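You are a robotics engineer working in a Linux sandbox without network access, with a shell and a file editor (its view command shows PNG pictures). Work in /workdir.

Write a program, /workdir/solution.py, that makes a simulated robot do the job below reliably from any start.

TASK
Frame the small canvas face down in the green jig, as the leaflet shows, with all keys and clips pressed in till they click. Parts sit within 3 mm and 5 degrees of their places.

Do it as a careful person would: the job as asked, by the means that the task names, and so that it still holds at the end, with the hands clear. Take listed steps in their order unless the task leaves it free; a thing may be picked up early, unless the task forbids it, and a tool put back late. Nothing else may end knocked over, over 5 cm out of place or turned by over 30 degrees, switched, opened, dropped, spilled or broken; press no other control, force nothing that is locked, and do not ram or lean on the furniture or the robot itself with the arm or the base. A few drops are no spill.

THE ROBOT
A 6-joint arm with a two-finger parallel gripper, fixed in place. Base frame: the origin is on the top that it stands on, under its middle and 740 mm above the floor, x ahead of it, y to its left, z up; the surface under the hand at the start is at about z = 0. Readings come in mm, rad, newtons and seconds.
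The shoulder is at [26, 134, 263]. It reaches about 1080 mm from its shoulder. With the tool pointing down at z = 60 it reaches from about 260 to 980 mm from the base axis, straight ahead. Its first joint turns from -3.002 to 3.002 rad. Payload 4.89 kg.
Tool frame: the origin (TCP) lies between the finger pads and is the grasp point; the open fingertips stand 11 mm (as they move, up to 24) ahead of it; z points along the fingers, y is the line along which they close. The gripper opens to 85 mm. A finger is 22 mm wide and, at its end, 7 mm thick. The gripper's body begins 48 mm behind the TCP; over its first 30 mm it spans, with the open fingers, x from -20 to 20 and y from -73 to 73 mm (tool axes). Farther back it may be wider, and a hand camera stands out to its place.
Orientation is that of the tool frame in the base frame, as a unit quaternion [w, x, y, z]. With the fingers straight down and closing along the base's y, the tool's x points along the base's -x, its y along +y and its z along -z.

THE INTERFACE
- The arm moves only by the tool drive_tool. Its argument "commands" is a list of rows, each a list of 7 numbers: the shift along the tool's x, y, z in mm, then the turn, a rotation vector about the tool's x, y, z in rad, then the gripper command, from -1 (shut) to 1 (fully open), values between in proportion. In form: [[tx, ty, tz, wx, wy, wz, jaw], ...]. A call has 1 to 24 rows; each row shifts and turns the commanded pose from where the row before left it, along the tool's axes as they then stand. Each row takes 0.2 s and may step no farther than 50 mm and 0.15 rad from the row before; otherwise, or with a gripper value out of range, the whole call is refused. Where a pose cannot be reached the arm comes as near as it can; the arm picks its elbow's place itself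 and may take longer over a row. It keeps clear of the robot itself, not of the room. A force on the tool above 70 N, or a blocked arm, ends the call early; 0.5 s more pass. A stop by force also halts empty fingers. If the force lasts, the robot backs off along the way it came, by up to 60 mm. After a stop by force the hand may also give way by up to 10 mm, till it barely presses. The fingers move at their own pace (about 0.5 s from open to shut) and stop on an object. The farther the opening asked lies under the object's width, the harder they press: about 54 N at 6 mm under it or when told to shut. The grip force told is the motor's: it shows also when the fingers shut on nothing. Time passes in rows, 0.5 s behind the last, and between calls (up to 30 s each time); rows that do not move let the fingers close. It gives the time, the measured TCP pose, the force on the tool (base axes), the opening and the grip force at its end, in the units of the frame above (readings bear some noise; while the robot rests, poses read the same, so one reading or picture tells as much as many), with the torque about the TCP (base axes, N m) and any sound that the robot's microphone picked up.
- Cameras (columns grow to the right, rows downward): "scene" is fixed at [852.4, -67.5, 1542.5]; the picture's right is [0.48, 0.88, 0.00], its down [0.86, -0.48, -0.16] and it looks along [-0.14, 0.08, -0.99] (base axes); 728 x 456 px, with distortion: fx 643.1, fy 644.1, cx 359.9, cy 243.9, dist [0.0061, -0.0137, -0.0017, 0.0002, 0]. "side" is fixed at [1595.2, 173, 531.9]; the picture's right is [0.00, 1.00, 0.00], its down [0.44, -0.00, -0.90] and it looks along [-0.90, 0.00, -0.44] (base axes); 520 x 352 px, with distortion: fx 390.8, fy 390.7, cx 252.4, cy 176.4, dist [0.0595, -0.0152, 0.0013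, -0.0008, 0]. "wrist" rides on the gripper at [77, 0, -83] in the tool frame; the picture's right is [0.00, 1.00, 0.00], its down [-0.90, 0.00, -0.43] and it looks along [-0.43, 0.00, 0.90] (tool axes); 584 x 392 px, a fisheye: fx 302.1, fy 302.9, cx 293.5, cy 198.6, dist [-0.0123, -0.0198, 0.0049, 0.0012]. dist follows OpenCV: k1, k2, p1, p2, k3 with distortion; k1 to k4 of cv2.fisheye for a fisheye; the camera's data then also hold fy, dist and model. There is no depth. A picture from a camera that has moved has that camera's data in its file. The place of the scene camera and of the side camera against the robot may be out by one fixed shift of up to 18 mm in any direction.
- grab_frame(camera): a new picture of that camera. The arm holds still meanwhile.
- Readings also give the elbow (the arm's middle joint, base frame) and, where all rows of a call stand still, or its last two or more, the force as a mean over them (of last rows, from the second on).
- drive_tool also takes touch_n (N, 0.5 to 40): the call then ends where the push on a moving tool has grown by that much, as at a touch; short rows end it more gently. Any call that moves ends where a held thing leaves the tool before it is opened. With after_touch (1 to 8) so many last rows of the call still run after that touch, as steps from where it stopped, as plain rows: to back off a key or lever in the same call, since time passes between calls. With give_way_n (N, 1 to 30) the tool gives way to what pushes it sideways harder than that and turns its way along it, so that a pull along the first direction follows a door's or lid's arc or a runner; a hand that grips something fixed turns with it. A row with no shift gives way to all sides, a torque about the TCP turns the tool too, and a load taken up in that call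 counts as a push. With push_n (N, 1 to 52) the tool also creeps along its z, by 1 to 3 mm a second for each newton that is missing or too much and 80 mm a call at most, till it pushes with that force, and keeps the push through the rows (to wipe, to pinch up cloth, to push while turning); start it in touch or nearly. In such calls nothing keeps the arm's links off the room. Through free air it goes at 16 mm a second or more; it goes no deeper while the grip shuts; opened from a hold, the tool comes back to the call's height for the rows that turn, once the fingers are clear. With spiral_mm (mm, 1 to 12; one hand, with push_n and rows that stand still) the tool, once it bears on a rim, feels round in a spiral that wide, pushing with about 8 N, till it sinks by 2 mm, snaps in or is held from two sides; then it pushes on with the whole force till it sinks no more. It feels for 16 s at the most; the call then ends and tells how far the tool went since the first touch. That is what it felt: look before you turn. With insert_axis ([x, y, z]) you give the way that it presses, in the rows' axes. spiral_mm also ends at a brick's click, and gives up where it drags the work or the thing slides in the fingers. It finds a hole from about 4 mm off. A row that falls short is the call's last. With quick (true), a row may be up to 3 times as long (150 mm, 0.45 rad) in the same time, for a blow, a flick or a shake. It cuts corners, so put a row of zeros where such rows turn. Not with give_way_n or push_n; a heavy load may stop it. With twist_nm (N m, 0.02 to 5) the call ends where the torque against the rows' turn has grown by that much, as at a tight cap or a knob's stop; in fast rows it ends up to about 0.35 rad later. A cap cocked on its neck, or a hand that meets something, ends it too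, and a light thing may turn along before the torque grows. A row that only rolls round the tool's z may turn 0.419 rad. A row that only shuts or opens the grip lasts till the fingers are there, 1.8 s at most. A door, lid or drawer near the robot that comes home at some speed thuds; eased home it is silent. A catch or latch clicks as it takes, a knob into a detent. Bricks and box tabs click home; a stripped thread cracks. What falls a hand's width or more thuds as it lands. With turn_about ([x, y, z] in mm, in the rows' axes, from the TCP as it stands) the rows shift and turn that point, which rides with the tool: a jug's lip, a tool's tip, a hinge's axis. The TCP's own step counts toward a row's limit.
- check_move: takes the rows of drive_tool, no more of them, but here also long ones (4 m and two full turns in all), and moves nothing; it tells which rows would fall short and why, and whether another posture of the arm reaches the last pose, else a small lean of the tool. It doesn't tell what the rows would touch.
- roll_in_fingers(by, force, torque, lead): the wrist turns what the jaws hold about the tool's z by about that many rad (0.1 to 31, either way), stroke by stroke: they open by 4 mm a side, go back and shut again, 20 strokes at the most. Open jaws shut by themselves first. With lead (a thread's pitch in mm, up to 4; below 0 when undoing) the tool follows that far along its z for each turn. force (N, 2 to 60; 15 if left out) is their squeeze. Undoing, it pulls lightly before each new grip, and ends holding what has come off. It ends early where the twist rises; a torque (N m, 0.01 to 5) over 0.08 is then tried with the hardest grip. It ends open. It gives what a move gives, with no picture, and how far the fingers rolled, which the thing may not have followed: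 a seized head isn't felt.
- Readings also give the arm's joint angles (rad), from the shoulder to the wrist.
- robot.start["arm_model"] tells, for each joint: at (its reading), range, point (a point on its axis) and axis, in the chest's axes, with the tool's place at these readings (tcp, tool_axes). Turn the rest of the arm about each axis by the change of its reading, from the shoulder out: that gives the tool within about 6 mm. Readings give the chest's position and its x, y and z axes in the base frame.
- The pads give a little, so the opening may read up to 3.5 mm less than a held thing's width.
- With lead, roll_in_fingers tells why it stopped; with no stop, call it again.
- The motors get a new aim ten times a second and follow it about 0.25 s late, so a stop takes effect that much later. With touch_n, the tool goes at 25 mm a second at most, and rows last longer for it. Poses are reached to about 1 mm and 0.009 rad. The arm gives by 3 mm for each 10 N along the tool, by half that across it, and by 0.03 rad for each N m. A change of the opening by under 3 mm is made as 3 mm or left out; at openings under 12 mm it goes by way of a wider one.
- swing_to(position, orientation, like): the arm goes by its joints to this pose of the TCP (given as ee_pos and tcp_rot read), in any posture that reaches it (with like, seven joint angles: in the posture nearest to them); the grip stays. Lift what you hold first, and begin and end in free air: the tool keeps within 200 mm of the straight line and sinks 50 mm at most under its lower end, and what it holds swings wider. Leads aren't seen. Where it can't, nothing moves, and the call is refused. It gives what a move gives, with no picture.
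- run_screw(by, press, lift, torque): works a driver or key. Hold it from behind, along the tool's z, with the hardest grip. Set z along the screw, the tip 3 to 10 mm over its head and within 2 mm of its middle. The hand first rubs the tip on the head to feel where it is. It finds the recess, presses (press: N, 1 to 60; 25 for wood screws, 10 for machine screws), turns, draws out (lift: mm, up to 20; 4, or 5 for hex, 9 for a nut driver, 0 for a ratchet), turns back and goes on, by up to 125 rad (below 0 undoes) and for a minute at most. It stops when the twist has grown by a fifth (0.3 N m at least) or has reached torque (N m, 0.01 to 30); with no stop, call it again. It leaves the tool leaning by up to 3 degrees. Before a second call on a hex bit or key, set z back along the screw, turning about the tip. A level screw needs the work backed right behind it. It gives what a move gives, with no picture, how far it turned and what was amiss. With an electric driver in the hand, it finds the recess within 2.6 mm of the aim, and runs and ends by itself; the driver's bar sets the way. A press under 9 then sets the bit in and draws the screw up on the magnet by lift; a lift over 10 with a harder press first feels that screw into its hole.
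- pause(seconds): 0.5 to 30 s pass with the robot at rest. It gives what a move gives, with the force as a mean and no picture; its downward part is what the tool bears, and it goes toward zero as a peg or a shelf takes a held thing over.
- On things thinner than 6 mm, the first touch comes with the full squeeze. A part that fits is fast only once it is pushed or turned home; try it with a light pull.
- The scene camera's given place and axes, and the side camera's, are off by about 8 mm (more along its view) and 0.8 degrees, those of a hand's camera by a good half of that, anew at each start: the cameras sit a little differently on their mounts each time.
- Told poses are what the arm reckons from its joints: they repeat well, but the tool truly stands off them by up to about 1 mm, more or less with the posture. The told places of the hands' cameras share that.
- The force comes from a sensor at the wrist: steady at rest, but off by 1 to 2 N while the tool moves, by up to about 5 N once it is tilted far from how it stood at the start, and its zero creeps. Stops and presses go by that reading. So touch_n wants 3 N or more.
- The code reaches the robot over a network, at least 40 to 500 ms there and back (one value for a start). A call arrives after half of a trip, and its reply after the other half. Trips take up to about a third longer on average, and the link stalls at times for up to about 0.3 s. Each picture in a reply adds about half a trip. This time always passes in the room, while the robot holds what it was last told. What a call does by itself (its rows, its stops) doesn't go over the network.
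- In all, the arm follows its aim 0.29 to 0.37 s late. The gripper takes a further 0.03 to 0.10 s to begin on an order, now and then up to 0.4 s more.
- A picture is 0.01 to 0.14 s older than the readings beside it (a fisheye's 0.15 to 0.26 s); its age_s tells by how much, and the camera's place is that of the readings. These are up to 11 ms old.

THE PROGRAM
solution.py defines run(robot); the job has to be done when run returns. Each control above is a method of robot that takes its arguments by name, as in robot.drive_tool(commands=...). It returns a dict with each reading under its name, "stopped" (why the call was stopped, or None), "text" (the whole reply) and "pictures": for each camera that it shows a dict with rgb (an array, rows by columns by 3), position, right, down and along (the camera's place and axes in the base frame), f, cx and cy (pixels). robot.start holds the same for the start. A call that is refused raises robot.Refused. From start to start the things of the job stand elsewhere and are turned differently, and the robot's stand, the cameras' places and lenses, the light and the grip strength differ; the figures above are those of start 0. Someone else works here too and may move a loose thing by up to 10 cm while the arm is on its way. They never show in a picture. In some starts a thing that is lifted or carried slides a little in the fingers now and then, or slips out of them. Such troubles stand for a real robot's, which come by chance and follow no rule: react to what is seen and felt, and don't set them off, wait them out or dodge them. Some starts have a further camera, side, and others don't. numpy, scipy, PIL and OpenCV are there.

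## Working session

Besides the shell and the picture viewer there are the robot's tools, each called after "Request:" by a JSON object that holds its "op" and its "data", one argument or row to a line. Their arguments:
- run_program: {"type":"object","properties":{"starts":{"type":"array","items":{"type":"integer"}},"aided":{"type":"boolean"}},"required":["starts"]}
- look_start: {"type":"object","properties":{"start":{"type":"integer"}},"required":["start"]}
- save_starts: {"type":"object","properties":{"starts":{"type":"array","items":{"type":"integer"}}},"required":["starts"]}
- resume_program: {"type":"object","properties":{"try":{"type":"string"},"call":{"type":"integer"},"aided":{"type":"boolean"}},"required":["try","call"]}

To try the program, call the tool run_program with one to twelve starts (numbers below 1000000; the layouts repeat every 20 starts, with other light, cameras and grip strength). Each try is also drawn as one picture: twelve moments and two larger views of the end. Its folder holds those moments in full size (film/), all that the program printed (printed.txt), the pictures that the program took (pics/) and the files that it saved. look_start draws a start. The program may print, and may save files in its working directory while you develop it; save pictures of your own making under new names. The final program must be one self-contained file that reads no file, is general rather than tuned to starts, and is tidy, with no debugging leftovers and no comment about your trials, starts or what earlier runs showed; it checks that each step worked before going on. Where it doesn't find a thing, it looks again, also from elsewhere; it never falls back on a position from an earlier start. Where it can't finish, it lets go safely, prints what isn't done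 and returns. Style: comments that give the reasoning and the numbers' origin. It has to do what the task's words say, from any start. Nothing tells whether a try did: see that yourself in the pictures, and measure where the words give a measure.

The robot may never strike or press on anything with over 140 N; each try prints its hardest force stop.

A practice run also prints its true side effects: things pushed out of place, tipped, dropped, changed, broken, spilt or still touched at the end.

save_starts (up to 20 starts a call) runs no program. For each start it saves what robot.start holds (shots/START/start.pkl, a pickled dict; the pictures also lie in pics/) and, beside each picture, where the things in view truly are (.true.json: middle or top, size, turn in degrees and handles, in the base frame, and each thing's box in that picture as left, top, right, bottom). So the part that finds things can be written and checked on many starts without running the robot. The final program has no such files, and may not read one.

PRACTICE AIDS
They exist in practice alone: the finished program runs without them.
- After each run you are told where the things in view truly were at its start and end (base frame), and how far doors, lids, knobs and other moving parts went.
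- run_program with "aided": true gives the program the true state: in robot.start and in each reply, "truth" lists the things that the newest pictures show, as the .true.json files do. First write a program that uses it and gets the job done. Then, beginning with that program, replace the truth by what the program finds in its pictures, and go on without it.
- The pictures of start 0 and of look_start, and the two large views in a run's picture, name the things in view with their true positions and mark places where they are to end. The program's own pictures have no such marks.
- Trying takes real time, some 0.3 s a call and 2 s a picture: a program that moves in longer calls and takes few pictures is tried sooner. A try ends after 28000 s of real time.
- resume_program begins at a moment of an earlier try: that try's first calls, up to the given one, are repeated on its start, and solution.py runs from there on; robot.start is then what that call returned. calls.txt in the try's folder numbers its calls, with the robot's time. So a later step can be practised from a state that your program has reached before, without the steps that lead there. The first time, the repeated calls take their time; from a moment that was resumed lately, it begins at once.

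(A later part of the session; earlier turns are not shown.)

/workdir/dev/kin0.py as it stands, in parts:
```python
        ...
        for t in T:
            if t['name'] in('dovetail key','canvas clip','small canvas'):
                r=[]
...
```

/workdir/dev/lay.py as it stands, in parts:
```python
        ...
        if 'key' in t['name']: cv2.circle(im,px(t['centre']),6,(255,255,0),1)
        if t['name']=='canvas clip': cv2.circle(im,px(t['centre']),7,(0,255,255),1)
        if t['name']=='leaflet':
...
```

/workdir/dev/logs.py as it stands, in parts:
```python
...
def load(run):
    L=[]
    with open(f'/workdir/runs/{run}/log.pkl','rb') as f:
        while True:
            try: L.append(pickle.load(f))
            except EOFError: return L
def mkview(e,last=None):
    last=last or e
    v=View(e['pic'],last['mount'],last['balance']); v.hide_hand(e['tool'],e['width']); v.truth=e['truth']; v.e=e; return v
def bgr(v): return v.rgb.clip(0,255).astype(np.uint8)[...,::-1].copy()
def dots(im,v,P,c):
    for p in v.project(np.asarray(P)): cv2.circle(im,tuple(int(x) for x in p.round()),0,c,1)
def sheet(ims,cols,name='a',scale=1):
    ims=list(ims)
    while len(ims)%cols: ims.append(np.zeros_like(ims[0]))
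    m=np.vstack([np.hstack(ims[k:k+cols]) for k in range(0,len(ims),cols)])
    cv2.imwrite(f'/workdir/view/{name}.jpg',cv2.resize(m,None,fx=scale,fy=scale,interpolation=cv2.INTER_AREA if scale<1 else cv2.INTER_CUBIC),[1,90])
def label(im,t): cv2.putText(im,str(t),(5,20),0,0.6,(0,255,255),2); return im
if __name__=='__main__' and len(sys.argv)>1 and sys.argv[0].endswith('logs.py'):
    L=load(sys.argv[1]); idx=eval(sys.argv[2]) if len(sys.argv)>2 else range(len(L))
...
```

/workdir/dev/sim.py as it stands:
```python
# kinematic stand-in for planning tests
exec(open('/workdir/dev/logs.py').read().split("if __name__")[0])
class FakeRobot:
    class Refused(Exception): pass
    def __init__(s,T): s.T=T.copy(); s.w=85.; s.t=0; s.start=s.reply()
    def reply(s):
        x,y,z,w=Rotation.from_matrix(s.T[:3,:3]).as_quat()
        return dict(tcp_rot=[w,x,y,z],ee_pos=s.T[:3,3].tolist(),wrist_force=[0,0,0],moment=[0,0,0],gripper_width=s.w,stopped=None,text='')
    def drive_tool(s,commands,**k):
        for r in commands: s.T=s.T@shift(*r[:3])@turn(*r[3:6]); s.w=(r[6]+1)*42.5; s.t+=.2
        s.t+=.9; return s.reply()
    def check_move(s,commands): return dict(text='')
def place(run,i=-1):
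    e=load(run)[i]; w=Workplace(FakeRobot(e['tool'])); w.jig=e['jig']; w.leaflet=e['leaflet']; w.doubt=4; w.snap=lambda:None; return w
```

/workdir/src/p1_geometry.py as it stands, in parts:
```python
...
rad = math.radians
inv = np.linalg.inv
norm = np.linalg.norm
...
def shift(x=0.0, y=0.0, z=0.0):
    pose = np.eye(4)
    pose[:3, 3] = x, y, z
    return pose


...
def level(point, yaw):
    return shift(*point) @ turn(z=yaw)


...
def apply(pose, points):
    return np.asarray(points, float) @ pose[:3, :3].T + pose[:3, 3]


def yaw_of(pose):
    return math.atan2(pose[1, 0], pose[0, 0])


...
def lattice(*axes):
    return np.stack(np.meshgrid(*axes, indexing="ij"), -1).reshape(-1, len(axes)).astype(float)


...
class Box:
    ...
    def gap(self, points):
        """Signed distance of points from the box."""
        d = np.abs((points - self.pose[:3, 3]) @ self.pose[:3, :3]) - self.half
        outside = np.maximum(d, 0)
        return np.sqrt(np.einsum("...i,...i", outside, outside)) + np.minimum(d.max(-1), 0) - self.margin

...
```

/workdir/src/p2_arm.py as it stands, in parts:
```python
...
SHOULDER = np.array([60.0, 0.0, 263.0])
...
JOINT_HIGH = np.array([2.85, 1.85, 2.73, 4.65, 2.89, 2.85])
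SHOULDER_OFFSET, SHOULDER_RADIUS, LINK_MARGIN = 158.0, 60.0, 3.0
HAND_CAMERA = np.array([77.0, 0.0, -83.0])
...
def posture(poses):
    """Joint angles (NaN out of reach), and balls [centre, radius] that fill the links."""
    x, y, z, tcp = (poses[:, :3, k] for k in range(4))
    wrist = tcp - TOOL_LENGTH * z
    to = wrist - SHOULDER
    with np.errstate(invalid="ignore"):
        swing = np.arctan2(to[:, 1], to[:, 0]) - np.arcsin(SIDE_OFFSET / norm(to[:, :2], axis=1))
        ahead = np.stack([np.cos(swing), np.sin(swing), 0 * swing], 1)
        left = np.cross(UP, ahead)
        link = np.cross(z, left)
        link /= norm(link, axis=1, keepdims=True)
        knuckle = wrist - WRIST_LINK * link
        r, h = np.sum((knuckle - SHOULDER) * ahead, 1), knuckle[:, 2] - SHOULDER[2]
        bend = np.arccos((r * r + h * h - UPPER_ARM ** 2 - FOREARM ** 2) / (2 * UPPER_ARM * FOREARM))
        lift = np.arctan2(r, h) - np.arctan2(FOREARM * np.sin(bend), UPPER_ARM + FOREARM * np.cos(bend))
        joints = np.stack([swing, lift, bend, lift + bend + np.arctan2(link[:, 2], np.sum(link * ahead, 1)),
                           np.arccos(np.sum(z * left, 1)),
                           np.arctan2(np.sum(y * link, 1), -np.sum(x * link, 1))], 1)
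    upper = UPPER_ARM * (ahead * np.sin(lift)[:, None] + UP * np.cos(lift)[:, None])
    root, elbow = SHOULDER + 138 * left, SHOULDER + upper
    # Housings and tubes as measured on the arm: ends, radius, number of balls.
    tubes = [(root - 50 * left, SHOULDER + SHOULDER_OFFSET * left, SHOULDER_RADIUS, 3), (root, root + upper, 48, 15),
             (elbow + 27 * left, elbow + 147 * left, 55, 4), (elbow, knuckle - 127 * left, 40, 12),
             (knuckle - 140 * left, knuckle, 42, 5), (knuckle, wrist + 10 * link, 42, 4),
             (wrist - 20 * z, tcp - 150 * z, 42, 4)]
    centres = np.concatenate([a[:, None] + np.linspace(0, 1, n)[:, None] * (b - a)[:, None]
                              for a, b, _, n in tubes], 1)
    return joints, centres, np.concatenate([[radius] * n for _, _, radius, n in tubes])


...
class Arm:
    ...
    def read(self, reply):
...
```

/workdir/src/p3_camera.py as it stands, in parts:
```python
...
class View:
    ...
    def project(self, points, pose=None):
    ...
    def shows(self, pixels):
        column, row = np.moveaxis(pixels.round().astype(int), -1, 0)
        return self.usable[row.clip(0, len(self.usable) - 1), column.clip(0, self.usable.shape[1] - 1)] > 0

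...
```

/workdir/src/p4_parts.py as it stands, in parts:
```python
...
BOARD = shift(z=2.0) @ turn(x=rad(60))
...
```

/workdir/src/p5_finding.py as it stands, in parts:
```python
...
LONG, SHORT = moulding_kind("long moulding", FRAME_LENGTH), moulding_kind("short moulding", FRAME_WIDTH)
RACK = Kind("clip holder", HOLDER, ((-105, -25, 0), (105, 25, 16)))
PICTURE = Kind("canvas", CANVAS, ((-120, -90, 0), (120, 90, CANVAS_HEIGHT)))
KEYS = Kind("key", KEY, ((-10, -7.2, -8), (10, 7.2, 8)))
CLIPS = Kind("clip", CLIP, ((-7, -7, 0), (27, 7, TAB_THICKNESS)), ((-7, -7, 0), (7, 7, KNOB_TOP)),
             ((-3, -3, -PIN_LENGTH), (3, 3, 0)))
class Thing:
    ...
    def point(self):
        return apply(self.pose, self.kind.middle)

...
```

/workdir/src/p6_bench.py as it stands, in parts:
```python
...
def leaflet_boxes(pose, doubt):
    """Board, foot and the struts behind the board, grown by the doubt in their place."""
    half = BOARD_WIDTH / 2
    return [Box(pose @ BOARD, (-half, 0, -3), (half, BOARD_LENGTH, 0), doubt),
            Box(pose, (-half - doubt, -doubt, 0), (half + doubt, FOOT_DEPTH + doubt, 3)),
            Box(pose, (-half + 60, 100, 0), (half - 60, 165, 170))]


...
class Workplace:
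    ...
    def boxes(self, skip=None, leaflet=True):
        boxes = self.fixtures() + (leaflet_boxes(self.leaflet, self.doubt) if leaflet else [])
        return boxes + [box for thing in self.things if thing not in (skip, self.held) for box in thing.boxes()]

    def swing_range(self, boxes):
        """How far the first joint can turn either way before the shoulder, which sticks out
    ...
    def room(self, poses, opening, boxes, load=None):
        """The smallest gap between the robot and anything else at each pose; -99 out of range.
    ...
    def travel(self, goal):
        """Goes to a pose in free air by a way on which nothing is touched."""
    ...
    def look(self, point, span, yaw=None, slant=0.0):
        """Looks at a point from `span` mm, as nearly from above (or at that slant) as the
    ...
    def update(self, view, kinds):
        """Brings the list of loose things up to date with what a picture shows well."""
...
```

```bash
cd /workdir && cat > dev/t2.py <<'EOF'
exec(open('dev/sim.py').read())
for run in ['016_start8','016_start15','016_start18','015_start0','015_start2','015_start4','016_start9','016_start12','016_start16','016_start17','015_start6','015_start3']:
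    L=load(run); print(run)
    TL=[[t for t in e['truth'] if t['name']=='leaflet'] for e in L]
    if not any(TL): continue
    for i in range(3,len(L)):
        if L[i]['by'].startswith('look_round'): continue
        tl=next((t[0] for t in TL[i:]+TL[::-1] if t))
        leaf=level([*tl['centre'][:2],0],rad(tl['yaw']))@shift(y=-96.5); B=leaflet_boxes(leaf,0)[0]
        w=Workplace(FakeRobot(L[i-1]['tool'])); w.jig=L[i]['jig']; w.leaflet=L[i]['leaflet']; w.doubt=15 if np.allclose(L[i]['mount'],np.eye(4)) else 4
        P=[]; w.arm.follow=lambda p:P.extend(p)
        try: w.travel(L[i]['tool'])
        except Failed: print('  nw'); continue
        q,c,r=posture(np.array(P)); g=B.gap(c)-r; k,b=np.unravel_index(g.argmin(),g.shape)
        if g.min()<26:
            corner=apply(leaf@BOARD,(-210,303,0))-SHOULDER; a=q[k,0]
            print('  ',i,q[k,:3],'gap',g.min().round(),'ball',b,'corner left/ahead',np.array([corner@[-math.sin(a),math.cos(a),0],corner@[math.cos(a),math.sin(a),0]]).round(),tl['centre'][:2],tl['yaw'])
EOF
python3 dev/t2.py
```

```text
016_start8
   6 [0.23 0.84 1.57] gap 25.0 ball 6 corner left/ahead [116. 105.] [315.0, 259.0] 49.0
   7 [0.02 0.4  1.85] gap 23.0 ball 1 corner left/ahead [130.  85.] [319.0, 257.0] 50.0
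016_start15
   3 [0.1  0.46 1.56] gap 22.0 ball 2 corner left/ahead [200.  71.] [298.0, 316.0] 45.0
   13 [0.05 0.6  1.33] gap 26.0 ball 2 corner left/ahead [213.  66.] [305.0, 322.0] 44.0
016_start18
   11 [0.07 0.71 1.44] gap 24.0 ball 5 corner left/ahead [129.  97.] [327.0, 258.0] 49.0
015_start0
   7 [0.03 0.42 1.95] gap 19.0 ball 2 corner left/ahead [189.  74.] [310.0, 310.0] 48.0
   8 [0.03 0.42 1.95] gap 19.0 ball 2 corner left/ahead [189.  74.] [310.0, 310.0] 48.0
   9 [0.06 0.6  1.62] gap 23.0 ball 2 corner left/ahead [187.  79.] [310.0, 310.0] 48.0
015_start2
   3 [0.26 0.07 1.65] gap 12.0 ball 0 corner left/ahead [76. 73.] [279.0, 229.0] 54.0
   5 [0.38 0.34 2.4 ] gap 22.0 ball 0 corner left/ahead [66. 81.] [279.0, 229.0] 54.0
   6 [0.39 0.52 1.79] gap 23.0 ball 0 corner left/ahead [65. 82.] [279.0, 229.0] 54.0
   7 [0.4  0.47 1.9 ] gap 24.0 ball 0 corner left/ahead [64. 83.] [279.0, 229.0] 54.0
   10 [0.4  0.9  0.86] gap 24.0 ball 0 corner left/ahead [64. 83.] [279.0, 229.0] 54.0
015_start4
   6 [0.15 0.29 1.61] gap 19.0 ball 2 corner left/ahead [192.  72.] [297.0, 297.0] 41.0
   9 [0.13 0.33 1.97] gap 16.0 ball 2 corner left/ahead [194.  68.] [297.0, 297.0] 41.0
   11 [0.15 0.14 2.07] gap 19.0 ball 2 corner left/ahead [192.  71.] [297.0, 297.0] 41.0
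   13 [0.2  0.86 0.96] gap 24.0 ball 5 corner left/ahead [189.  81.] [297.0, 297.0] 41.0
016_start9
   3 [0.6  0.09 1.61] gap 25.0 ball 2 corner left/ahead [223.  55.] [8.0, 430.0] 97.0
   13 [ 0.35 -0.09  2.26] gap 11.0 ball 2 corner left/ahead [230.  -4.] [8.0, 430.0] 97.0
016_start12
   8 [0.72 0.14 2.14] gap 22.0 ball 2 corner left/ahead [232.  36.] [-14.0, 410.0] 91.0
   9 [0.73 0.18 2.11] gap 23.0 ball 2 corner left/ahead [232.  40.] [-14.0, 410.0] 91.0
   10 [0.73 0.45 1.84] gap 23.0 ball 2 corner left/ahead [232.  40.] [-14.0, 410.0] 91.0
   11 [0.76 0.69 1.62] gap 25.0 ball 2 corner left/ahead [231.  45.] [-14.0, 410.0] 91.0
   12 [0.76 0.6  1.69] gap 26.0 ball 2 corner left/ahead [231.  47.] [-14.0, 410.0] 91.0
   16 [0.51 0.05 2.15] gap 14.0 ball 2 corner left/ahead [235. -12.] [-14.0, 410.0] 91.0
016_start16
   8 [0.72 0.13 2.15] gap 20.0 ball 2 corner left/ahead [232.  32.] [-14.0, 406.0] 90.0
   9 [0.73 0.17 2.12] gap 21.0 ball 2 corner left/ahead [232.  35.] [-14.0, 406.0] 90.0
   10 [0.52 0.53 1.6 ] gap 13.0 ball 2 corner left/ahead [234. -15.] [-14.0, 406.0] 90.0
   11 [0.46 0.5  1.66] gap 14.0 ball 2 corner left/ahead [233. -29.] [-14.0, 406.0] 90.0
   12 [ 0.42 -0.07  2.33] gap 16.0 ball 2 corner left/ahead [232. -37.] [-14.0, 406.0] 90.0
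   13 [ 0.52 -0.08  2.34] gap 13.0 ball 2 corner left/ahead [234. -14.] [-14.0, 406.0] 90.0
   16 [0.51 0.05 2.14] gap 13.0 ball 2 corner left/ahead [234. -16.] [-14.0, 406.0] 90.0
016_start17
   3 [-0.52  0.04  1.67] gap 13.0 ball 2 corner left/ahead [225. -44.] [325.0, 320.0] 43.0
   6 [-0.67  0.05  2.55] gap 26.0 ball 2 corner left/ahead [216. -76.] [325.0, 320.0] 43.0
   7 [-0.37  0.34  2.04] gap 9.0 ball 2 corner left/ahead [229.  -8.] [325.0, 320.0] 43.0
   13 [-0.18  0.1   2.07] gap 16.0 ball 2 corner left/ahead [227.  35.] [325.0, 320.0] 43.0
015_start6
   3 [0.43 0.03 1.69] gap 18.0 ball 2 corner left/ahead [231. -47.] [-24.0, 400.0] 90.0
   5 [ 0.58 -0.13  2.44] gap 13.0 ball 2 corner left/ahead [235. -13.] [-24.0, 400.0] 90.0
   8 [0.59 0.12 2.07] gap 13.0 ball 2 corner left/ahead [235. -10.] [-24.0, 400.0] 90.0
015_start3
   10 [0.05 0.6  1.62] gap 25.0 ball 2 corner left/ahead [212.  67.] [297.0, 334.0] 48.0
   12 [-0.    0.15  2.04] gap 19.0 ball 2 corner left/ahead [215.  55.] [297.0, 334.0] 48.0
```

```bash
cd /workdir && ls runs/016_start18 runs/016_start18/film; sed -n 18,50p runs/016_start18/calls.txt | tr '\n' ';'; echo; sed -n 10,40p runs/016_start15/calls.txt | tr '\n' ';'; python3 - <<'EOF'
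exec(open('dev/sim.py').read())
for run,idx in (('016_start18',(5,6,10,11)),('016_start15',(5,6,7)),('016_start8',(6,7))):
    L=load(run)
    for i in idx:
        e=L[i]; print(run,i,e['tool'][:3,3],e['tool'][:3,2],None if e['leaflet'] is None else (apply(e['leaflet'],(0,96.5,0)),math.degrees(yaw_of(e['leaflet']))))
EOF
```

```text
runs/016_start18:
calls.txt
film
film.png
log.pkl
pics
printed.txt
solution.py

runs/016_start18/film:
00_0s.png
01_13s.png
02_19s.png
03_31s.png
04_43s.png
05_48s.png
06_62s.png
07_67s.png
08_80s.png
09_91s.png
10_98s.png
11_105s.png
18 26.7 s grab_frame;19 31.1 s drive_tool;20 32.1 s drive_tool;21 32.2 s grab_frame;22 36.6 s drive_tool;23 37.6 s drive_tool;24 37.8 s grab_frame;25 39.0 s check_move;26 43.0 s drive_tool;27 46.9 s drive_tool;28 47.9 s drive_tool;29 48.1 s grab_frame;30 48.4 s check_move;31 51.6 s drive_tool;32 52.7 s drive_tool;33 52.8 s grab_frame;34 53.1 s check_move;35 56.3 s drive_tool;36 57.4 s drive_tool;37 57.6 s grab_frame;38 57.9 s check_move;39 61.7 s drive_tool;40 65.3 s drive_tool;41 66.3 s drive_tool;42 66.5 s grab_frame;43 66.8 s check_move;44 70.0 s drive_tool;45 71.1 s drive_tool;46 71.2 s grab_frame;47 71.9 s check_move;48 76.2 s drive_tool;49 80.4 s drive_tool;50 81.5 s drive_tool;
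10 19.1 s drive_tool;11 20.1 s drive_tool;12 20.2 s grab_frame;13 21.0 s check_move;14 24.4 s drive_tool;15 25.4 s drive_tool;16 25.5 s grab_frame;17 25.7 s check_move;18 28.9 s drive_tool;19 29.9 s drive_tool;20 30.1 s grab_frame;21 30.3 s check_move;22 33.3 s drive_tool;23 34.3 s drive_tool;24 34.4 s grab_frame;25 34.6 s check_move;26 38.6 s drive_tool;27 39.6 s drive_tool;28 39.7 s grab_frame;29 40.0 s check_move;30 43.4 s drive_tool;31 46.6 s drive_tool;32 47.6 s drive_tool;33 47.7 s grab_frame;34 47.9 s check_move;35 49.9 s drive_tool;36 51.0 s drive_tool;37 51.1 s grab_frame;38 51.3 s check_move;39 53.3 s drive_tool;40 54.3 s drive_tool;016_start18 5 [517.8 280.9 420.5] [-0.  0. -1.] None
016_start18 6 [623.3 136.4 205.1] [-0.36 -0.35 -0.87] (array([310.29, 261.1 ,   0.  ]), 46.3916661941771)
016_start18 10 [606.3 152.8 203.8] [-0.19 -0.32 -0.93] (array([310.29, 261.1 ,   0.  ]), 46.3916661941771)
016_start18 11 [739.6 152.6  59.1] [ 0.   -0.5  -0.87] (array([309.76, 259.46,   0.  ]), 46.863587312583306)
016_start15 5 [539.3 167.  175.9] [ 0.36 -0.36 -0.86] (array([300.45, 317.87,   0.  ]), 44.34287778922478)
016_start15 6 [807.1 161.9  69.7] [-0.22 -0.22 -0.95] (array([300.45, 317.87,   0.  ]), 44.34287778922478)
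016_start15 7 [588.7 138.1 193.2] [ 0.04 -0.14 -0.99] (array([300.45, 317.87,   0.  ]), 44.34287778922478)
016_start8 6 [747.5 180.5  58.5] [ 0.25 -0.43 -0.87] (array([315.52, 256.31,   0.  ]), 48.64608607964054)
016_start8 7 [583.8 137.  192.9] [ 0.07 -0.12 -0.99] (array([315.52, 256.31,   0.  ]), 48.64608607964054)
```

View /workdir/runs/016_start18/film.png

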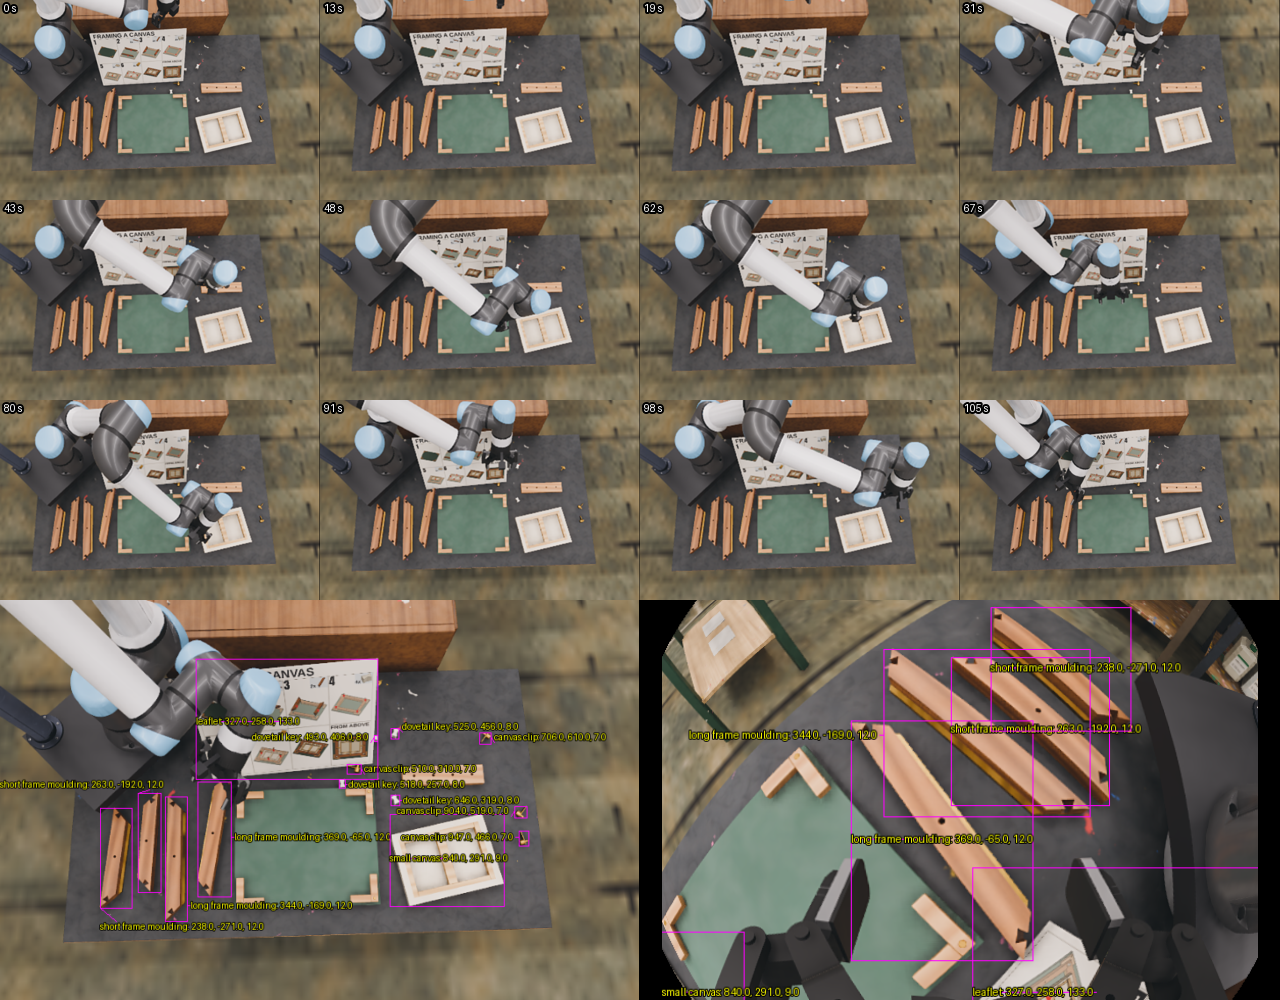

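```bash
cd /workdir && cat > dev/t3.py <<'EOF'
exec(open('dev/sim.py').read())
for run,i in (('016_start18',6),('016_start18',11),('016_start15',7),('016_start8',7)):
    L=load(run)
    w=Workplace(FakeRobot(L[i-1]['tool'])); w.jig=L[i]['jig']; w.leaflet=L[i]['leaflet']; w.doubt=15 if np.allclose(L[i]['mount'],np.eye(4)) else 4
    P=[]; w.arm.follow=lambda p:P.extend(p); w.travel(L[i]['tool']); P=np.array(P)
    q,c,r=posture(P); print(run,len(P),w.swing_range(w.boxes()))
    print(np.c_[P[:,:3,3],q,w.room(P,85,w.boxes())][::3])
EOF
python3 dev/t3.py
```

```text
016_start18 30 (np.float64(0.07767416913037853), np.float64(3.0))
[[537.44 304.9  389.73   0.33   0.15   1.56   1.7    1.57   2.13  30.43]
 [596.35 376.89 297.41   0.41   0.4    1.46   1.86   1.57   2.21  39.89]
 [655.27 448.88 205.1    0.46   0.69   1.26   1.95   1.57   2.27  36.22]
 [652.23 419.12 205.1    0.41   0.63   1.37   2.01   1.52   1.97  33.97]
 [647.66 374.48 205.1    0.33   0.57   1.47   2.03   1.45   1.52  27.26]
 [643.09 329.84 205.1    0.25   0.54   1.49   1.93   1.4    1.06  19.48]
 [638.52 285.2  205.1    0.19   0.55   1.46   1.78   1.41   0.62  12.39]
 [633.96 240.56 205.1    0.15   0.57   1.41   1.64   1.49   0.21   7.18]
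 [629.39 195.92 205.1    0.13   0.59   1.38   1.54   1.63  -0.14   4.66]
 [624.82 151.28 205.1    0.13   0.58   1.41   1.55   1.81  -0.47   4.93]]
016_start18 34 (np.float64(0.009438555623703049), np.float64(3.0))
[[610.74 152.79 199.58   0.16   0.43   1.68   1.92   1.87   2.16  20.07]
 [624.07 152.77 186.93   0.14   0.41   1.77   2.14   1.83   1.75  17.72]
 [637.4  152.75 174.27   0.1    0.42   1.82   2.28   1.74   1.34  12.94]
 [650.73 152.73 161.62   0.06   0.45   1.81   2.3    1.64   0.93   7.29]
 [664.06 152.71 148.97   0.03   0.5    1.74   2.23   1.57   0.54   2.88]
 [677.39 152.69 136.31   0.02   0.57   1.63   2.11   1.56   0.17   2.14]
 [690.72 152.67 123.66   0.04   0.66   1.51   1.98   1.61  -0.18   2.45]
 [704.05 152.65 111.     0.08   0.73   1.4    1.89   1.71  -0.49   2.02]
 [717.38 152.63  98.35   0.13   0.79   1.35   1.89   1.85  -0.8    2.58]
 [730.71 152.61  85.7    0.17   0.83   1.36   2.     1.99  -1.11   5.09]
 [739.6  152.6   77.26   0.2    0.84   1.42   2.15   2.08  -1.34   7.11]
 [739.6  152.6   59.1    0.2    0.87   1.42   2.18   2.08  -1.34   5.45]]
016_start15 25 (np.float64(0.02961037442760106), np.float64(3.0))
[[807.1  161.9   75.91   0.1    1.01   0.97   1.74   1.77  -0.66   7.74]
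 [780.82 240.82  75.91   0.2    1.01   0.97   1.72   1.74  -0.56  10.18]
 [754.55 319.73  75.91   0.3    1.03   0.93   1.68   1.72  -0.46   7.98]
 [725.28 287.68  96.61   0.24   0.87   1.19   1.83   1.61  -0.18  18.66]
 [696.01 255.63 117.31   0.18   0.72   1.43   1.99   1.55   0.13  18.51]
 [666.75 223.57 138.01   0.13   0.58   1.63   2.14   1.54   0.45  12.07]
 [637.48 191.52 158.7    0.1    0.45   1.79   2.25   1.58   0.79   7.82]
 [608.21 159.47 179.4    0.08   0.35   1.9    2.29   1.65   1.14   5.29]
 [588.7  138.1  193.2    0.07   0.29   1.94   2.26   1.71   1.37   3.99]]
016_start8 28 (np.float64(0.0010404639196474885), np.float64(3.0))
[[747.5  180.5   77.08   0.23   0.81   1.57   2.55   2.07  -1.9    9.45]
 [734.4  177.02  86.35   0.22   0.79   1.52   2.33   2.04  -1.63   9.7 ]
 [714.76 171.8  100.24   0.19   0.75   1.47   2.1    1.94  -1.25   7.87]
 [695.12 166.58 114.14   0.14   0.7    1.47   1.99   1.82  -0.92   5.64]
 [675.47 161.36 128.04   0.1    0.64   1.54   1.99   1.7   -0.6    4.7 ]
 [655.83 156.14 141.94   0.05   0.55   1.65   2.05   1.61  -0.28   3.38]
 [636.18 150.92 155.84   0.03   0.46   1.77   2.16   1.57   0.07   0.13]
 [616.54 145.7  169.74   0.02   0.37   1.88   2.26   1.57   0.44  -0.46]
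 [596.9  140.48 183.63   0.04   0.3    1.96   2.32   1.64   0.83   1.8 ]
 [583.8  137.   192.9    0.06   0.27   1.99   2.32   1.7    1.1    4.5 ]]
```

```bash
cd /workdir && python3 - <<'EOF'
s=open('src/p2_arm.py').read()
s=s.replace("SHOULDER_OFFSET, SHOULDER_RADIUS, LINK_MARGIN = 158.0, 60.0, 3.0","SHOULDER_OFFSET, SHOULDER_RADIUS, LINK_MARGIN = 138.0, 80.0, 3.0")
s=s.replace("root, elbow = SHOULDER + 138 * left, SHOULDER + upper","root, elbow = SHOULDER + SHOULDER_OFFSET * left, SHOULDER + upper")
old=s[s.index("    tubes = ["):s.index("    centres = np.concatenate")]
s=s.replace(old,'''    tubes = [(root - 80 * left, root - 40 * left, 62, 2), (root, root + upper, SHOULDER_RADIUS, 15),
             (elbow, elbow + 100 * left, 65, 3), (elbow, knuckle - 127 * left, 60, 10),
             (knuckle - 140 * left, knuckle, 50, 5), (knuckle, wrist + 10 * link, 50, 4),
             (wrist - 20 * z, tcp - 150 * z, 44, 4)]
''')
open('src/p2_arm.py','w').write(s)
EOF
cat > dev/det.py <<'EOF'
exec(open('dev/sim.py').read())
from multiprocessing import Pool
RUN={s:f'01{5+(s>7)}_start{s}' for s in range(20) if s!=11}
NAME={'long frame moulding':LONG,'short frame moulding':SHORT,'small canvas':PICTURE,'dovetail key':KEYS,'canvas clip':CLIPS,'clip holder':RACK}
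def one(s):
    L=load(RUN[s]); w=place(RUN[s]); last=L[-1]; out=[]; ims=[]; t0=time.time()
    T={}
    for e in L:
        for t in e['truth']:
            if t['name'] in NAME and not any(norm(np.subtract(t['centre'],k))<15 for k in T): T[tuple(t['centre'])]=t
    for e in L:
        if not e['by'].startswith('look<run'): continue
        v=mkview(e,last); w.update(v,[LONG,SHORT,RACK,PICTURE,KEYS,CLIPS]); im=bgr(v)
        for th in w.things:
            if th.view is v: dots(im,v,apply(th.pose,th.kind.look.corners if th.kind.small else th.kind.look.points),(255,0,255))
        ims.append(label(im,s))
    sheet(ims,2,f'det{s}')
    used=set(); errs=[]
    for th in w.things:
        c=[k for k,t in T.items() if NAME[t['name']] is th.kind and norm(np.subtract(k[:2],th.point[:2]))<14]
        if c: used.add(c[0]); errs.append(f"{th.kind.name[0]}{th.match:.2f}/{norm(np.subtract(c[0][:2],th.point[:2])):.0f}"+('' if th.kind is not KEYS or th.pose[2,2]>.9 else '!')+('' if th.kind is not CLIPS or abs(th.pose[2,1])>.95 else '!'))
        else: out.append(f"FALSE {th.kind.name} {th.match:.2f} {apply(inv(w.jig),th.point).round()}")
    out+=[f"MISS {t['name']} {apply(inv(w.jig),k).round()}" for k,t in T.items() if k not in used]
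    return f"{s} ({time.time()-t0:.0f}s) "+' '.join(errs)+'\n     '+'; '.join(out)
if __name__=='__main__':
    cv2.setNumThreads(1)
    with Pool(8) as p: print('\n'.join(p.map(one,eval(sys.argv[1]) if len(sys.argv)>1 else list(RUN))))
EOF
nproc; export OMP_NUM_THREADS=1 OPENBLAS_NUM_THREADS=1; time python3 dev/det.py
```

```text
2
0 (23s) k0.98/1 k0.98/1 k0.97/1 c0.97/0 c0.98/1 c0.97/1 c0.96/0 c1.00/1 c1.00/1 k0.98/1
     FALSE key 0.88 [172. 245.   8.]; FALSE clip 0.79 [221. 436.   7.]; FALSE key 0.53 [156. 328.  10.]; FALSE key 0.65 [307. 393.   8.]; MISS long frame moulding [-242.   50.   12.]; MISS short frame moulding [-384.   39.   12.]; MISS long frame moulding [-322.  -24.   12.]; MISS short frame moulding [-494.  -26.   12.]
1 (24s) k0.98/1 k0.98/1 k0.98/1 c0.97/2 c0.96/1 k0.96/1 c0.98/1 c0.96/1 c1.00/1 l1.00/1 s0.80/2 l0.76/2
     FALSE key 0.77 [159. 252.   8.]; FALSE clip 0.57 [  9. 192.   7.]; FALSE key 0.63 [306. 393.   8.]; MISS short frame moulding [-483.  -30.   12.]; MISS clip holder [360. 175.   8.]
2 (22s) k0.98/1 k0.97/1 c0.98/0 c0.98/1 c0.95/1 c1.00/1 k0.98/1 c0.97/1 c1.00/1 k0.98/1
     FALSE short moulding 0.72 [-235.   33.   12.]; FALSE key 0.81 [172. 259.   8.]; FALSE key 0.57 [-188.  168.    8.]; FALSE key 0.78 [-174.  103.    7.]; FALSE key 0.57 [178. 115.  32.]; FALSE key 0.71 [ 179. -106.   32.]; FALSE key 0.85 [179. -80.  32.]; FALSE clip 0.55 [172. 129.  31.]; MISS long frame moulding [-232.    4.   12.]; MISS short frame moulding [-402.    8.   12.]; MISS long frame moulding [-315.   48.   12.]; MISS short frame moulding [-499.  -60.   12.]
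3 (18s) k0.98/1 k0.98/0 k0.98/0 k0.97/0 c0.97/1 c0.98/1 c0.97/1 c0.97/1 c1.00/0
     FALSE clip 0.80 [220. 437.   7.]; FALSE clip 0.55 [  8. 191.   7.]; FALSE key 0.64 [305. 394.   8.]; MISS long frame moulding [-222.   -5.   12.]; MISS short frame moulding [-400.  -55.   12.]; MISS long frame moulding [-319.   19.   12.]; MISS short frame moulding [-509.  -41.   12.]; MISS clip holder [360. 174.   8.]
4 (23s) k0.98/1 k0.98/1 c0.96/0 c0.98/1 c0.96/0 c1.00/0 c0.99/0 k0.98/1 k0.98/1 c0.95/1
     FALSE key 0.92 [170. 259.   8.]; FALSE clip 0.82 [220. 436.   7.]; FALSE clip 0.55 [  8. 191.   7.]; FALSE key 0.69 [306. 394.   8.]; FALSE key 0.60 [457. 286.   8.]; FALSE key 0.51 [212. -81.   8.]; MISS long frame moulding [-219.   64.   12.]; MISS short frame moulding [-393.   33.   12.]; MISS long frame moulding [-307.   43.   12.]; MISS short frame moulding [-508.  -58.   12.]
5 (28s) k0.98/1 k0.98/1 k0.98/1 k0.98/2 c0.96/1 c0.94/2 c1.00/1 c0.93/2 c0.95/1 k0.75/4! l0.99/1 s0.79/1 l0.76/1
     FALSE key 0.85 [172. 245.   8.]; FALSE clip 0.58 [  9. 191.   7.]; FALSE key 0.60 [212. 268.  10.]; FALSE short moulding 0.64 [-294.    6.   36.]; FALSE clip 0.73 [-349.  142.    8.]; MISS short frame moulding [-509.   31.   12.]; MISS clip holder [360. 175.   8.]
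6 (20s) k0.97/1 k0.97/2 k0.97/1 c0.93/1 c0.85/2 c1.00/1 k0.98/1 c0.95/1 c0.78/13! s0.79/1 l0.76/1
     FALSE key 0.74 [158. 251.   8.]; FALSE clip 0.83 [161. -69.  20.]; FALSE clip 0.60 [-252.  -52.    8.]; FALSE clip 0.74 [-348.  141.    8.]; FALSE clip 0.59 [-254.   -5.    8.]; MISS long frame moulding [-237.   53.   12.]; MISS short frame moulding [-487.  -45.   12.]; MISS clip holder [360. 175.   8.]
7 (27s) k0.99/1 k0.97/0 c0.93/1 c0.95/0 c0.93/1 c1.00/1 k0.98/1 k0.97/1 c0.83/5! l1.00/1 s1.00/0 s0.80/0 l0.76/1
     FALSE key 0.58 [303. 277.   8.]; FALSE key 0.87 [179.  78.  32.]; FALSE clip 0.75 [161.  89.   9.]; FALSE key 0.52 [-209.  159.    8.]; FALSE clip 0.61 [-230. -112.   13.]; FALSE clip 0.70 [-348.  141.    8.]; MISS clip holder [348. 192.   8.]
8 (22s) k0.98/0 k0.98/1 k0.96/1 c0.89/1 c0.99/1 k0.97/0 c0.96/1 c0.94/0 c0.95/0 l1.00/1 s1.00/1 s1.00/1 l0.79/0
     FALSE key 0.74 [159. 253.   8.]; FALSE clip 0.84 [221. 438.   7.]; FALSE key 0.54 [277. 322.   8.]; FALSE key 0.69 [306. 394.   8.]; FALSE short moulding 0.62 [-234.   -4.   53.]; MISS clip holder [359. 176.   8.]
9 (26s) k0.98/0 k0.98/1 c0.97/1 c0.96/0 c0.96/1 c0.95/1 k0.98/1 k0.98/0 c0.90/0 l0.98/1 s0.95/2 l0.74/1
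     FALSE key 0.75 [159. 252.   8.]; FALSE clip 0.80 [221. 436.   7.]; FALSE clip 0.57 [  9. 191.   7.]; FALSE key 0.54 [203. 283.   8.]; FALSE key 0.55 [267. 240.   8.]; FALSE short moulding 0.65 [-234.   -2.   31.]; FALSE key 0.67 [-173.   98.   32.]; FALSE clip 0.67 [-354.  151.    7.]; MISS short frame moulding [-457.  -47.   12.]; MISS clip holder [360. 176.   8.]
10 (25s) k0.97/1 k0.98/1 k0.97/1 c0.95/0 c1.00/1 k0.97/0 c0.98/1 c0.97/1 c1.00/1 c0.98/2 s0.93/1 l0.76/1
     FALSE key 0.78 [162. -71.  32.]; FALSE key 0.59 [162. 104.  32.]; FALSE clip 0.65 [257. 322.   7.]; FALSE key 0.57 [307. 395.   8.]; FALSE key 0.65 [-173.   98.   32.]; FALSE clip 0.76 [-347.  142.    8.]; FALSE clip 0.59 [-219.   81.    7.]; MISS long frame moulding [-70. 203.  12.]; MISS short frame moulding [-478.  -35.   12.]
12 (22s) k0.98/1 k0.98/1 k0.99/1 c0.97/1 c0.97/1 c0.74/2 k0.98/1 c0.95/0 c0.99/1 l1.00/0 s0.95/4 l0.82/1
     FALSE key 0.50 [304. 408.   8.]; FALSE clip 0.56 [  9. 192.   7.]; FALSE key 0.55 [285. 320.   8.]; FALSE key 0.53 [496. 291.   8.]; FALSE key 0.68 [-169.  101.   29.]; MISS short frame moulding [-467.  -73.   12.]; MISS clip holder [361. 175.   8.]
13 (22s) k0.98/1 c0.96/0 c0.94/1 c0.96/0 k0.99/1 k0.98/0 k0.97/1 c0.95/1 c0.99/1 l1.00/1 s0.89/2 l0.76/1
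     FALSE key 0.71 [306. 393.   8.]; FALSE clip 0.58 [  9. 191.   7.]; FALSE key 0.52 [285. 244.   8.]; FALSE key 0.59 [-207.  160.    8.]; FALSE clip 0.78 [-347.  141.    8.]; MISS short frame moulding [-492.  -30.   12.]; MISS clip holder [360. 175.   8.]
14 (22s) k0.98/1 k0.98/1 k0.98/1 k0.98/0 c0.97/1 c0.98/0 c0.88/1 c1.00/1 c0.95/1 l0.96/0 l0.96/1 s0.95/1
     FALSE clip 0.56 [  9. 192.   7.]; MISS short frame moulding [-477.  -60.   12.]; MISS clip holder [360. 176.   8.]
15 (16s) k0.98/1 k0.97/0 c0.97/0 c0.87/1 k0.99/0 k0.98/1 c0.95/0 c1.00/0 c0.93/1 l1.00/0 s0.99/0 s0.98/0 l0.66/1
     FALSE key 0.86 [170. 258.   8.]; FALSE clip 0.84 [220. 437.   7.]; FALSE key 0.72 [306. 393.   8.]; FALSE key 0.55 [157. 328.   8.]; FALSE short moulding 0.62 [-232.   58.   59.]; FALSE key 0.55 [-454.   83.    8.]; MISS clip holder [360. 176.   8.]
16 (21s) k0.99/0 k0.98/2 c0.96/2 c0.86/11! c0.94/1 k0.98/1 k0.97/1 c0.96/1 c1.00/1 c0.95/0 s0.95/2 l0.92/0 l0.76/1
     FALSE key 0.55 [304. 409.   8.]; FALSE clip 0.60 [  8. 191.   7.]; FALSE short moulding 0.64 [-245.   -4.   36.]; FALSE key 0.60 [-207.  160.    8.]; FALSE key 0.67 [-173.   98.   32.]; MISS short frame moulding [-511.  -25.   12.]
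17 (12s) c1.00/1 k0.98/2 k0.98/1 c0.97/3 c0.98/2 k0.98/3 k0.97/2 c0.94/1 c0.97/1 l1.00/1 s1.00/1 s1.00/1 l0.82/1
     FALSE key 0.54 [252.  61.   8.]; FALSE clip 0.54 [ 29. 185.   7.]; FALSE clip 0.77 [225. 440.   8.]; FALSE key 0.65 [308. 388.   8.]; FALSE key 0.71 [175. 112.  29.]; FALSE key 0.97 [-166.  -83.   29.]; FALSE key 0.60 [-168.   80.   32.]; MISS clip holder [361. 175.   8.]
18 (7s) k0.98/1 k0.97/1 c0.96/3 c0.92/1 k0.98/1 c1.00/1 c0.94/2 c0.93/1 s1.00/1 s0.99/1 l0.73/1
     FALSE short moulding 0.60 [-237.   26.   42.]; MISS long frame moulding [-327.  -18.   12.]; MISS dovetail key [174. 282.   8.]; MISS clip holder [360. 175.   8.]
19 (7s) k0.98/1 k0.99/1 k0.98/1 c0.92/1 c1.00/1 k0.99/1 c0.87/0 c0.86/1 c0.86/1 s0.93/1
     FALSE key 0.95 [172. 244.   8.]; FALSE key 0.70 [305. 394.   8.]; FALSE key 0.55 [233. -98.   8.]; FALSE key 0.60 [423. 279.   8.]; FALSE key 0.57 [-206.  160.    8.]; MISS long frame moulding [-221.  -47.   12.]; MISS long frame moulding [-327.  -12.   12.]; MISS short frame moulding [-510.  -51.   12.]; MISS clip holder [359. 174.   8.]
real	0m53.545s
user	1m42.638s
sys	0m2.411s
```

```bash
cd /workdir && python3 - <<'EOF'
import cv2,numpy as np
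ims=[cv2.imread(f'view/det{s}.jpg')[392:,584:] for s in (1,5,6,9,10,15,16,19,18)]
cv2.imwrite('view/a.jpg',np.vstack([np.hstack(ims[k:k+3]) for k in (0,3,6)]))
EOF
```

```text
(no output)
```

View /workdir/view/a.jpg

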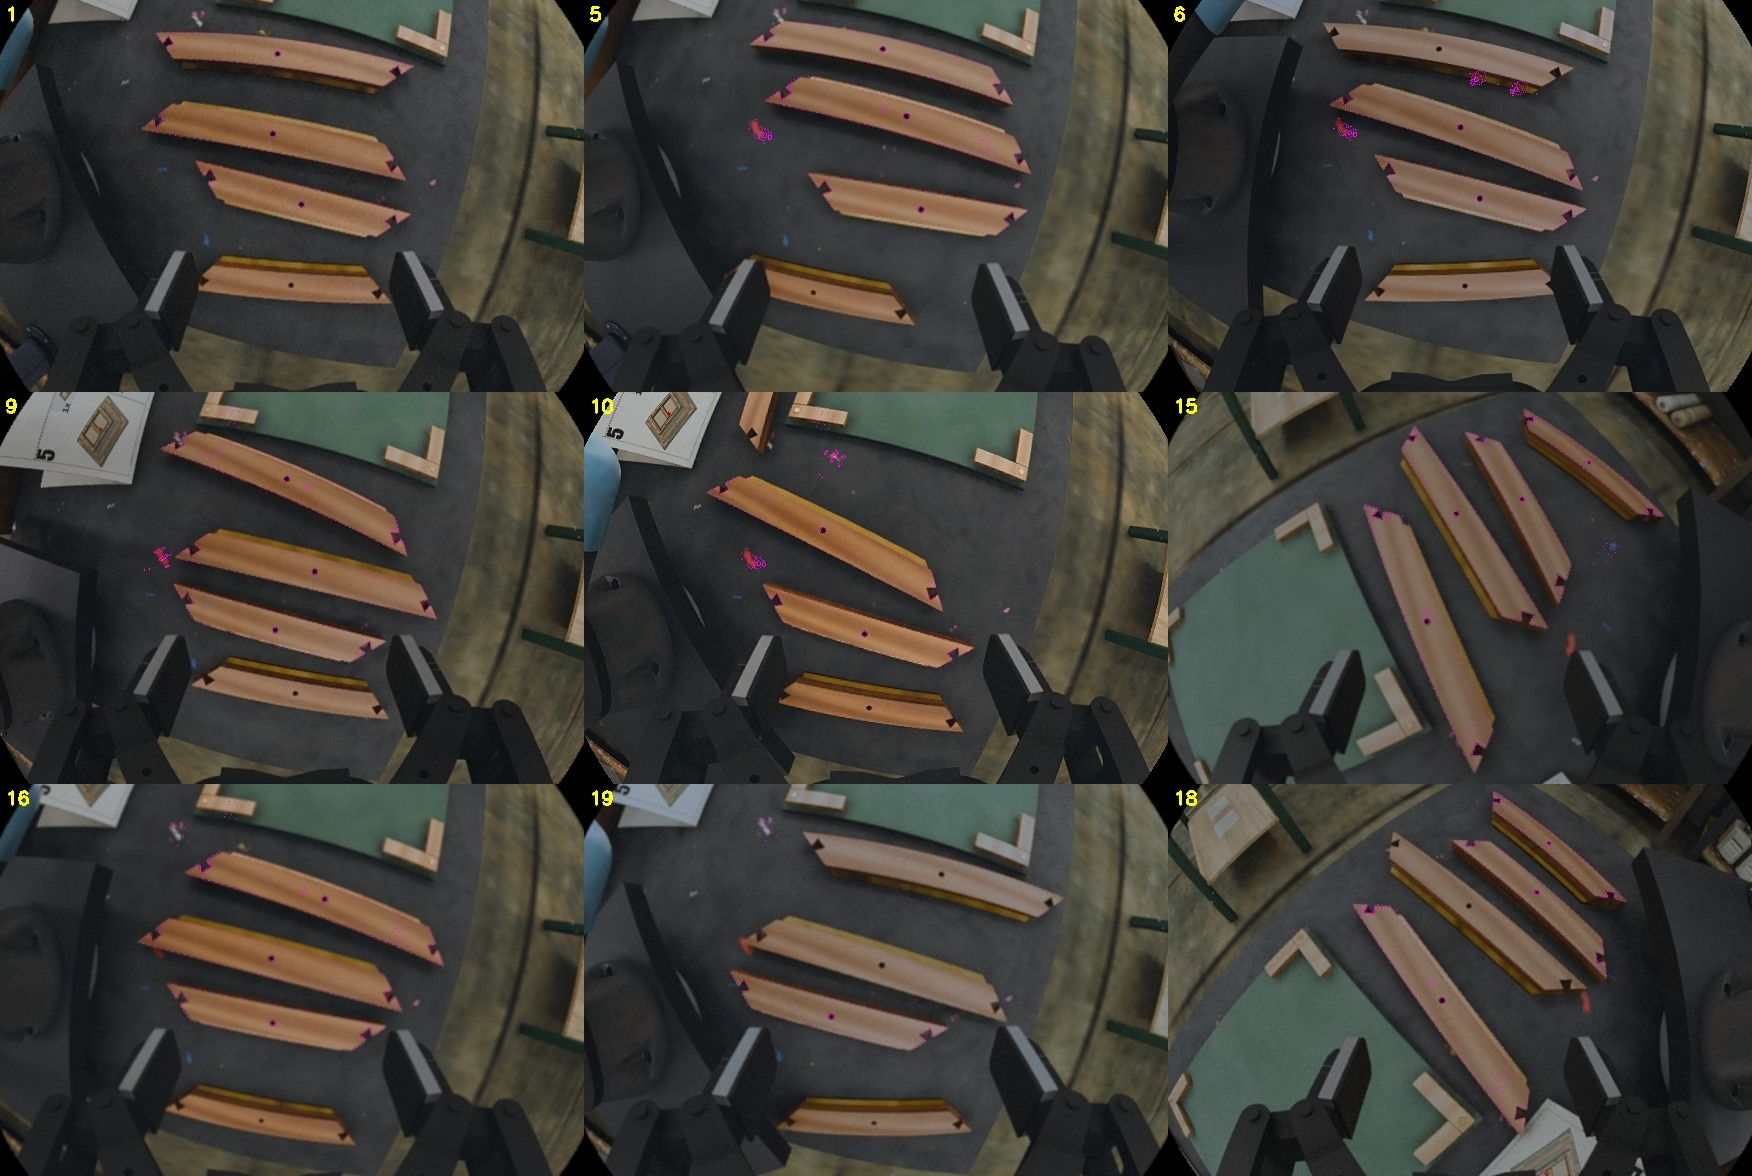

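```bash
cd /workdir && cat > dev/col.py <<'EOF'
exec(open('dev/sim.py').read())
RUN={s:f'01{5+(s>7)}_start{s}' for s in range(20) if s!=11}
def samp(v,P):
    px=v.project(P); ok=v.shows(px)
    if ok.mean()<.8: return None
    return np.median(v.rgb[px[ok,1].round().astype(int),px[ok,0].round().astype(int)],0)
for s in RUN:
    L=load(RUN[s]); last=dict(L[-1]); last['balance']=1; J=last['jig']; V=[mkview(e,last) for e in L]
    def f(P,vs=V): 
        c=[x for x in (samp(v,P) for v in vs) if x is not None]; return np.median(c,0).round().astype(int) if c else None
    S=[v for v in V if v.e['by'].startswith('look<run')]
    keys=[f(np.array([t['centre']])+[0,0,8],[v]) for v in S for t in v.truth if 'key' in t['name'] and norm(np.subtract(t['centre'][:2],v.pose[:2,3]))<200]; keys=np.array([k for k in keys if k is not None])
    print(s,'bench',f(apply(J,lattice(range(-150,150,20),[-180],[0]))),'leaf',f(apply(last['leaflet']@BOARD,lattice(range(-200,200,20),[6],[0]))),'holder',f(apply(J,lattice(range(270,450,10),[160,190],[16])),S),'key',np.median(keys,0),keys.min(0),'green',f(apply(J,lattice(range(-100,100,20),[0],[12]))),(60/L[-1]['balance']).round())
EOF
python3 dev/col.py
```

```text
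0 bench [72 72 72] leaf [180 175 165] holder [208 169 133] key [219. 216. 211.] [218 214 206] green [ 88 116  97] [67. 65. 64.]
1 bench [82 80 77] leaf [194 184 175] holder [220 180 146] key [232. 225. 218.] [226 220 214] green [101 122 102] [74. 69. 65.]
2 bench [83 79 76] leaf [214 202 190] holder [227 175 135] key [241. 231. 221.] [222 212 202] green [105 126 106] [78. 72. 68.]
3 bench [84 82 84] leaf [200 192 186] holder [215 177 147] key [210. 206. 203.] [205 201 196] green [ 98 123 107] [76. 70. 69.]
4 bench [77 70 67] leaf [183 168 156] holder [209 161 124] key [218.  208.  197.5] [215 200 189] green [ 91 106  86] [70. 63. 59.]
5 bench [90 87 82] leaf [206 198 185] holder [227 188 152] key [231. 227. 219.] [219 215 205] green [112 139 114] [82. 76. 71.]
6 bench [103  93  84] leaf [204 192 177] holder [215 181 155] key [233.  230.  222.5] [210 206 198] green [122 140 110] [92. 81. 70.]
7 bench [94 86 82] leaf [189 175 165] holder [139  96  72] key [228.5 220.  215.5] [210 203 198] green [108 126 103] [83. 74. 68.]
8 bench [93 89 84] leaf [196 188 180] holder [208 174 148] key [204. 201. 197.] [200 197 191] green [115 138 114] [86. 79. 73.]
9 bench [78 74 70] leaf [189 178 167] holder [206 166 133] key [212.  206.5 201. ] [205 203 196] green [ 94 114  92] [71. 66. 62.]
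10 bench [70 67 65] leaf [185 175 167] holder [214 169 134] key [222. 216. 213.] [215 213 206] green [ 88 106  87] [68. 63. 60.]
12 bench [76 76 73] leaf [181 177 169] holder [200 163 130] key [211.5 212.5 209.5] [201 199 197] green [ 92 116  96] [72. 68. 65.]
13 bench [77 73 71] leaf [187 176 167] holder [196 158 129] key [208. 201. 195.] [200 193 188] green [ 98 118  98] [74. 66. 63.]
14 bench [88 83 79] leaf [196 187 172] holder [221 181 149] key [217.5 211.  203. ] [211 205 197] green [106 128 104] [77. 72. 67.]
15 bench [121 114 110] leaf [241 227 218] holder [251 211 183] key [255. 248. 242.] [253 246 240] green [148 166 146] [116. 104.  98.]
16 bench [77 74 70] leaf [192 184 175] holder [218 175 138] key [239. 237. 231.] [213 208 201] green [100 123  99] [76. 70. 65.]
17 bench [88 84 86] leaf [187 179 178] holder [220 182 161] key [239. 235. 241.] [229 224 229] green [103 126 111] [79. 75. 76.]
18 bench [106  96  96] leaf [200 184 177] holder [218 176 152] key [218. 205. 197.] [209 191 185] green [122 138 122] [97. 86. 83.]
19 bench [120 104  90] leaf [220 202 186] holder [250 206 175] key [247. 237. 225.] [243 229 218] green [143 154 120] [108.  89.  76.]
```

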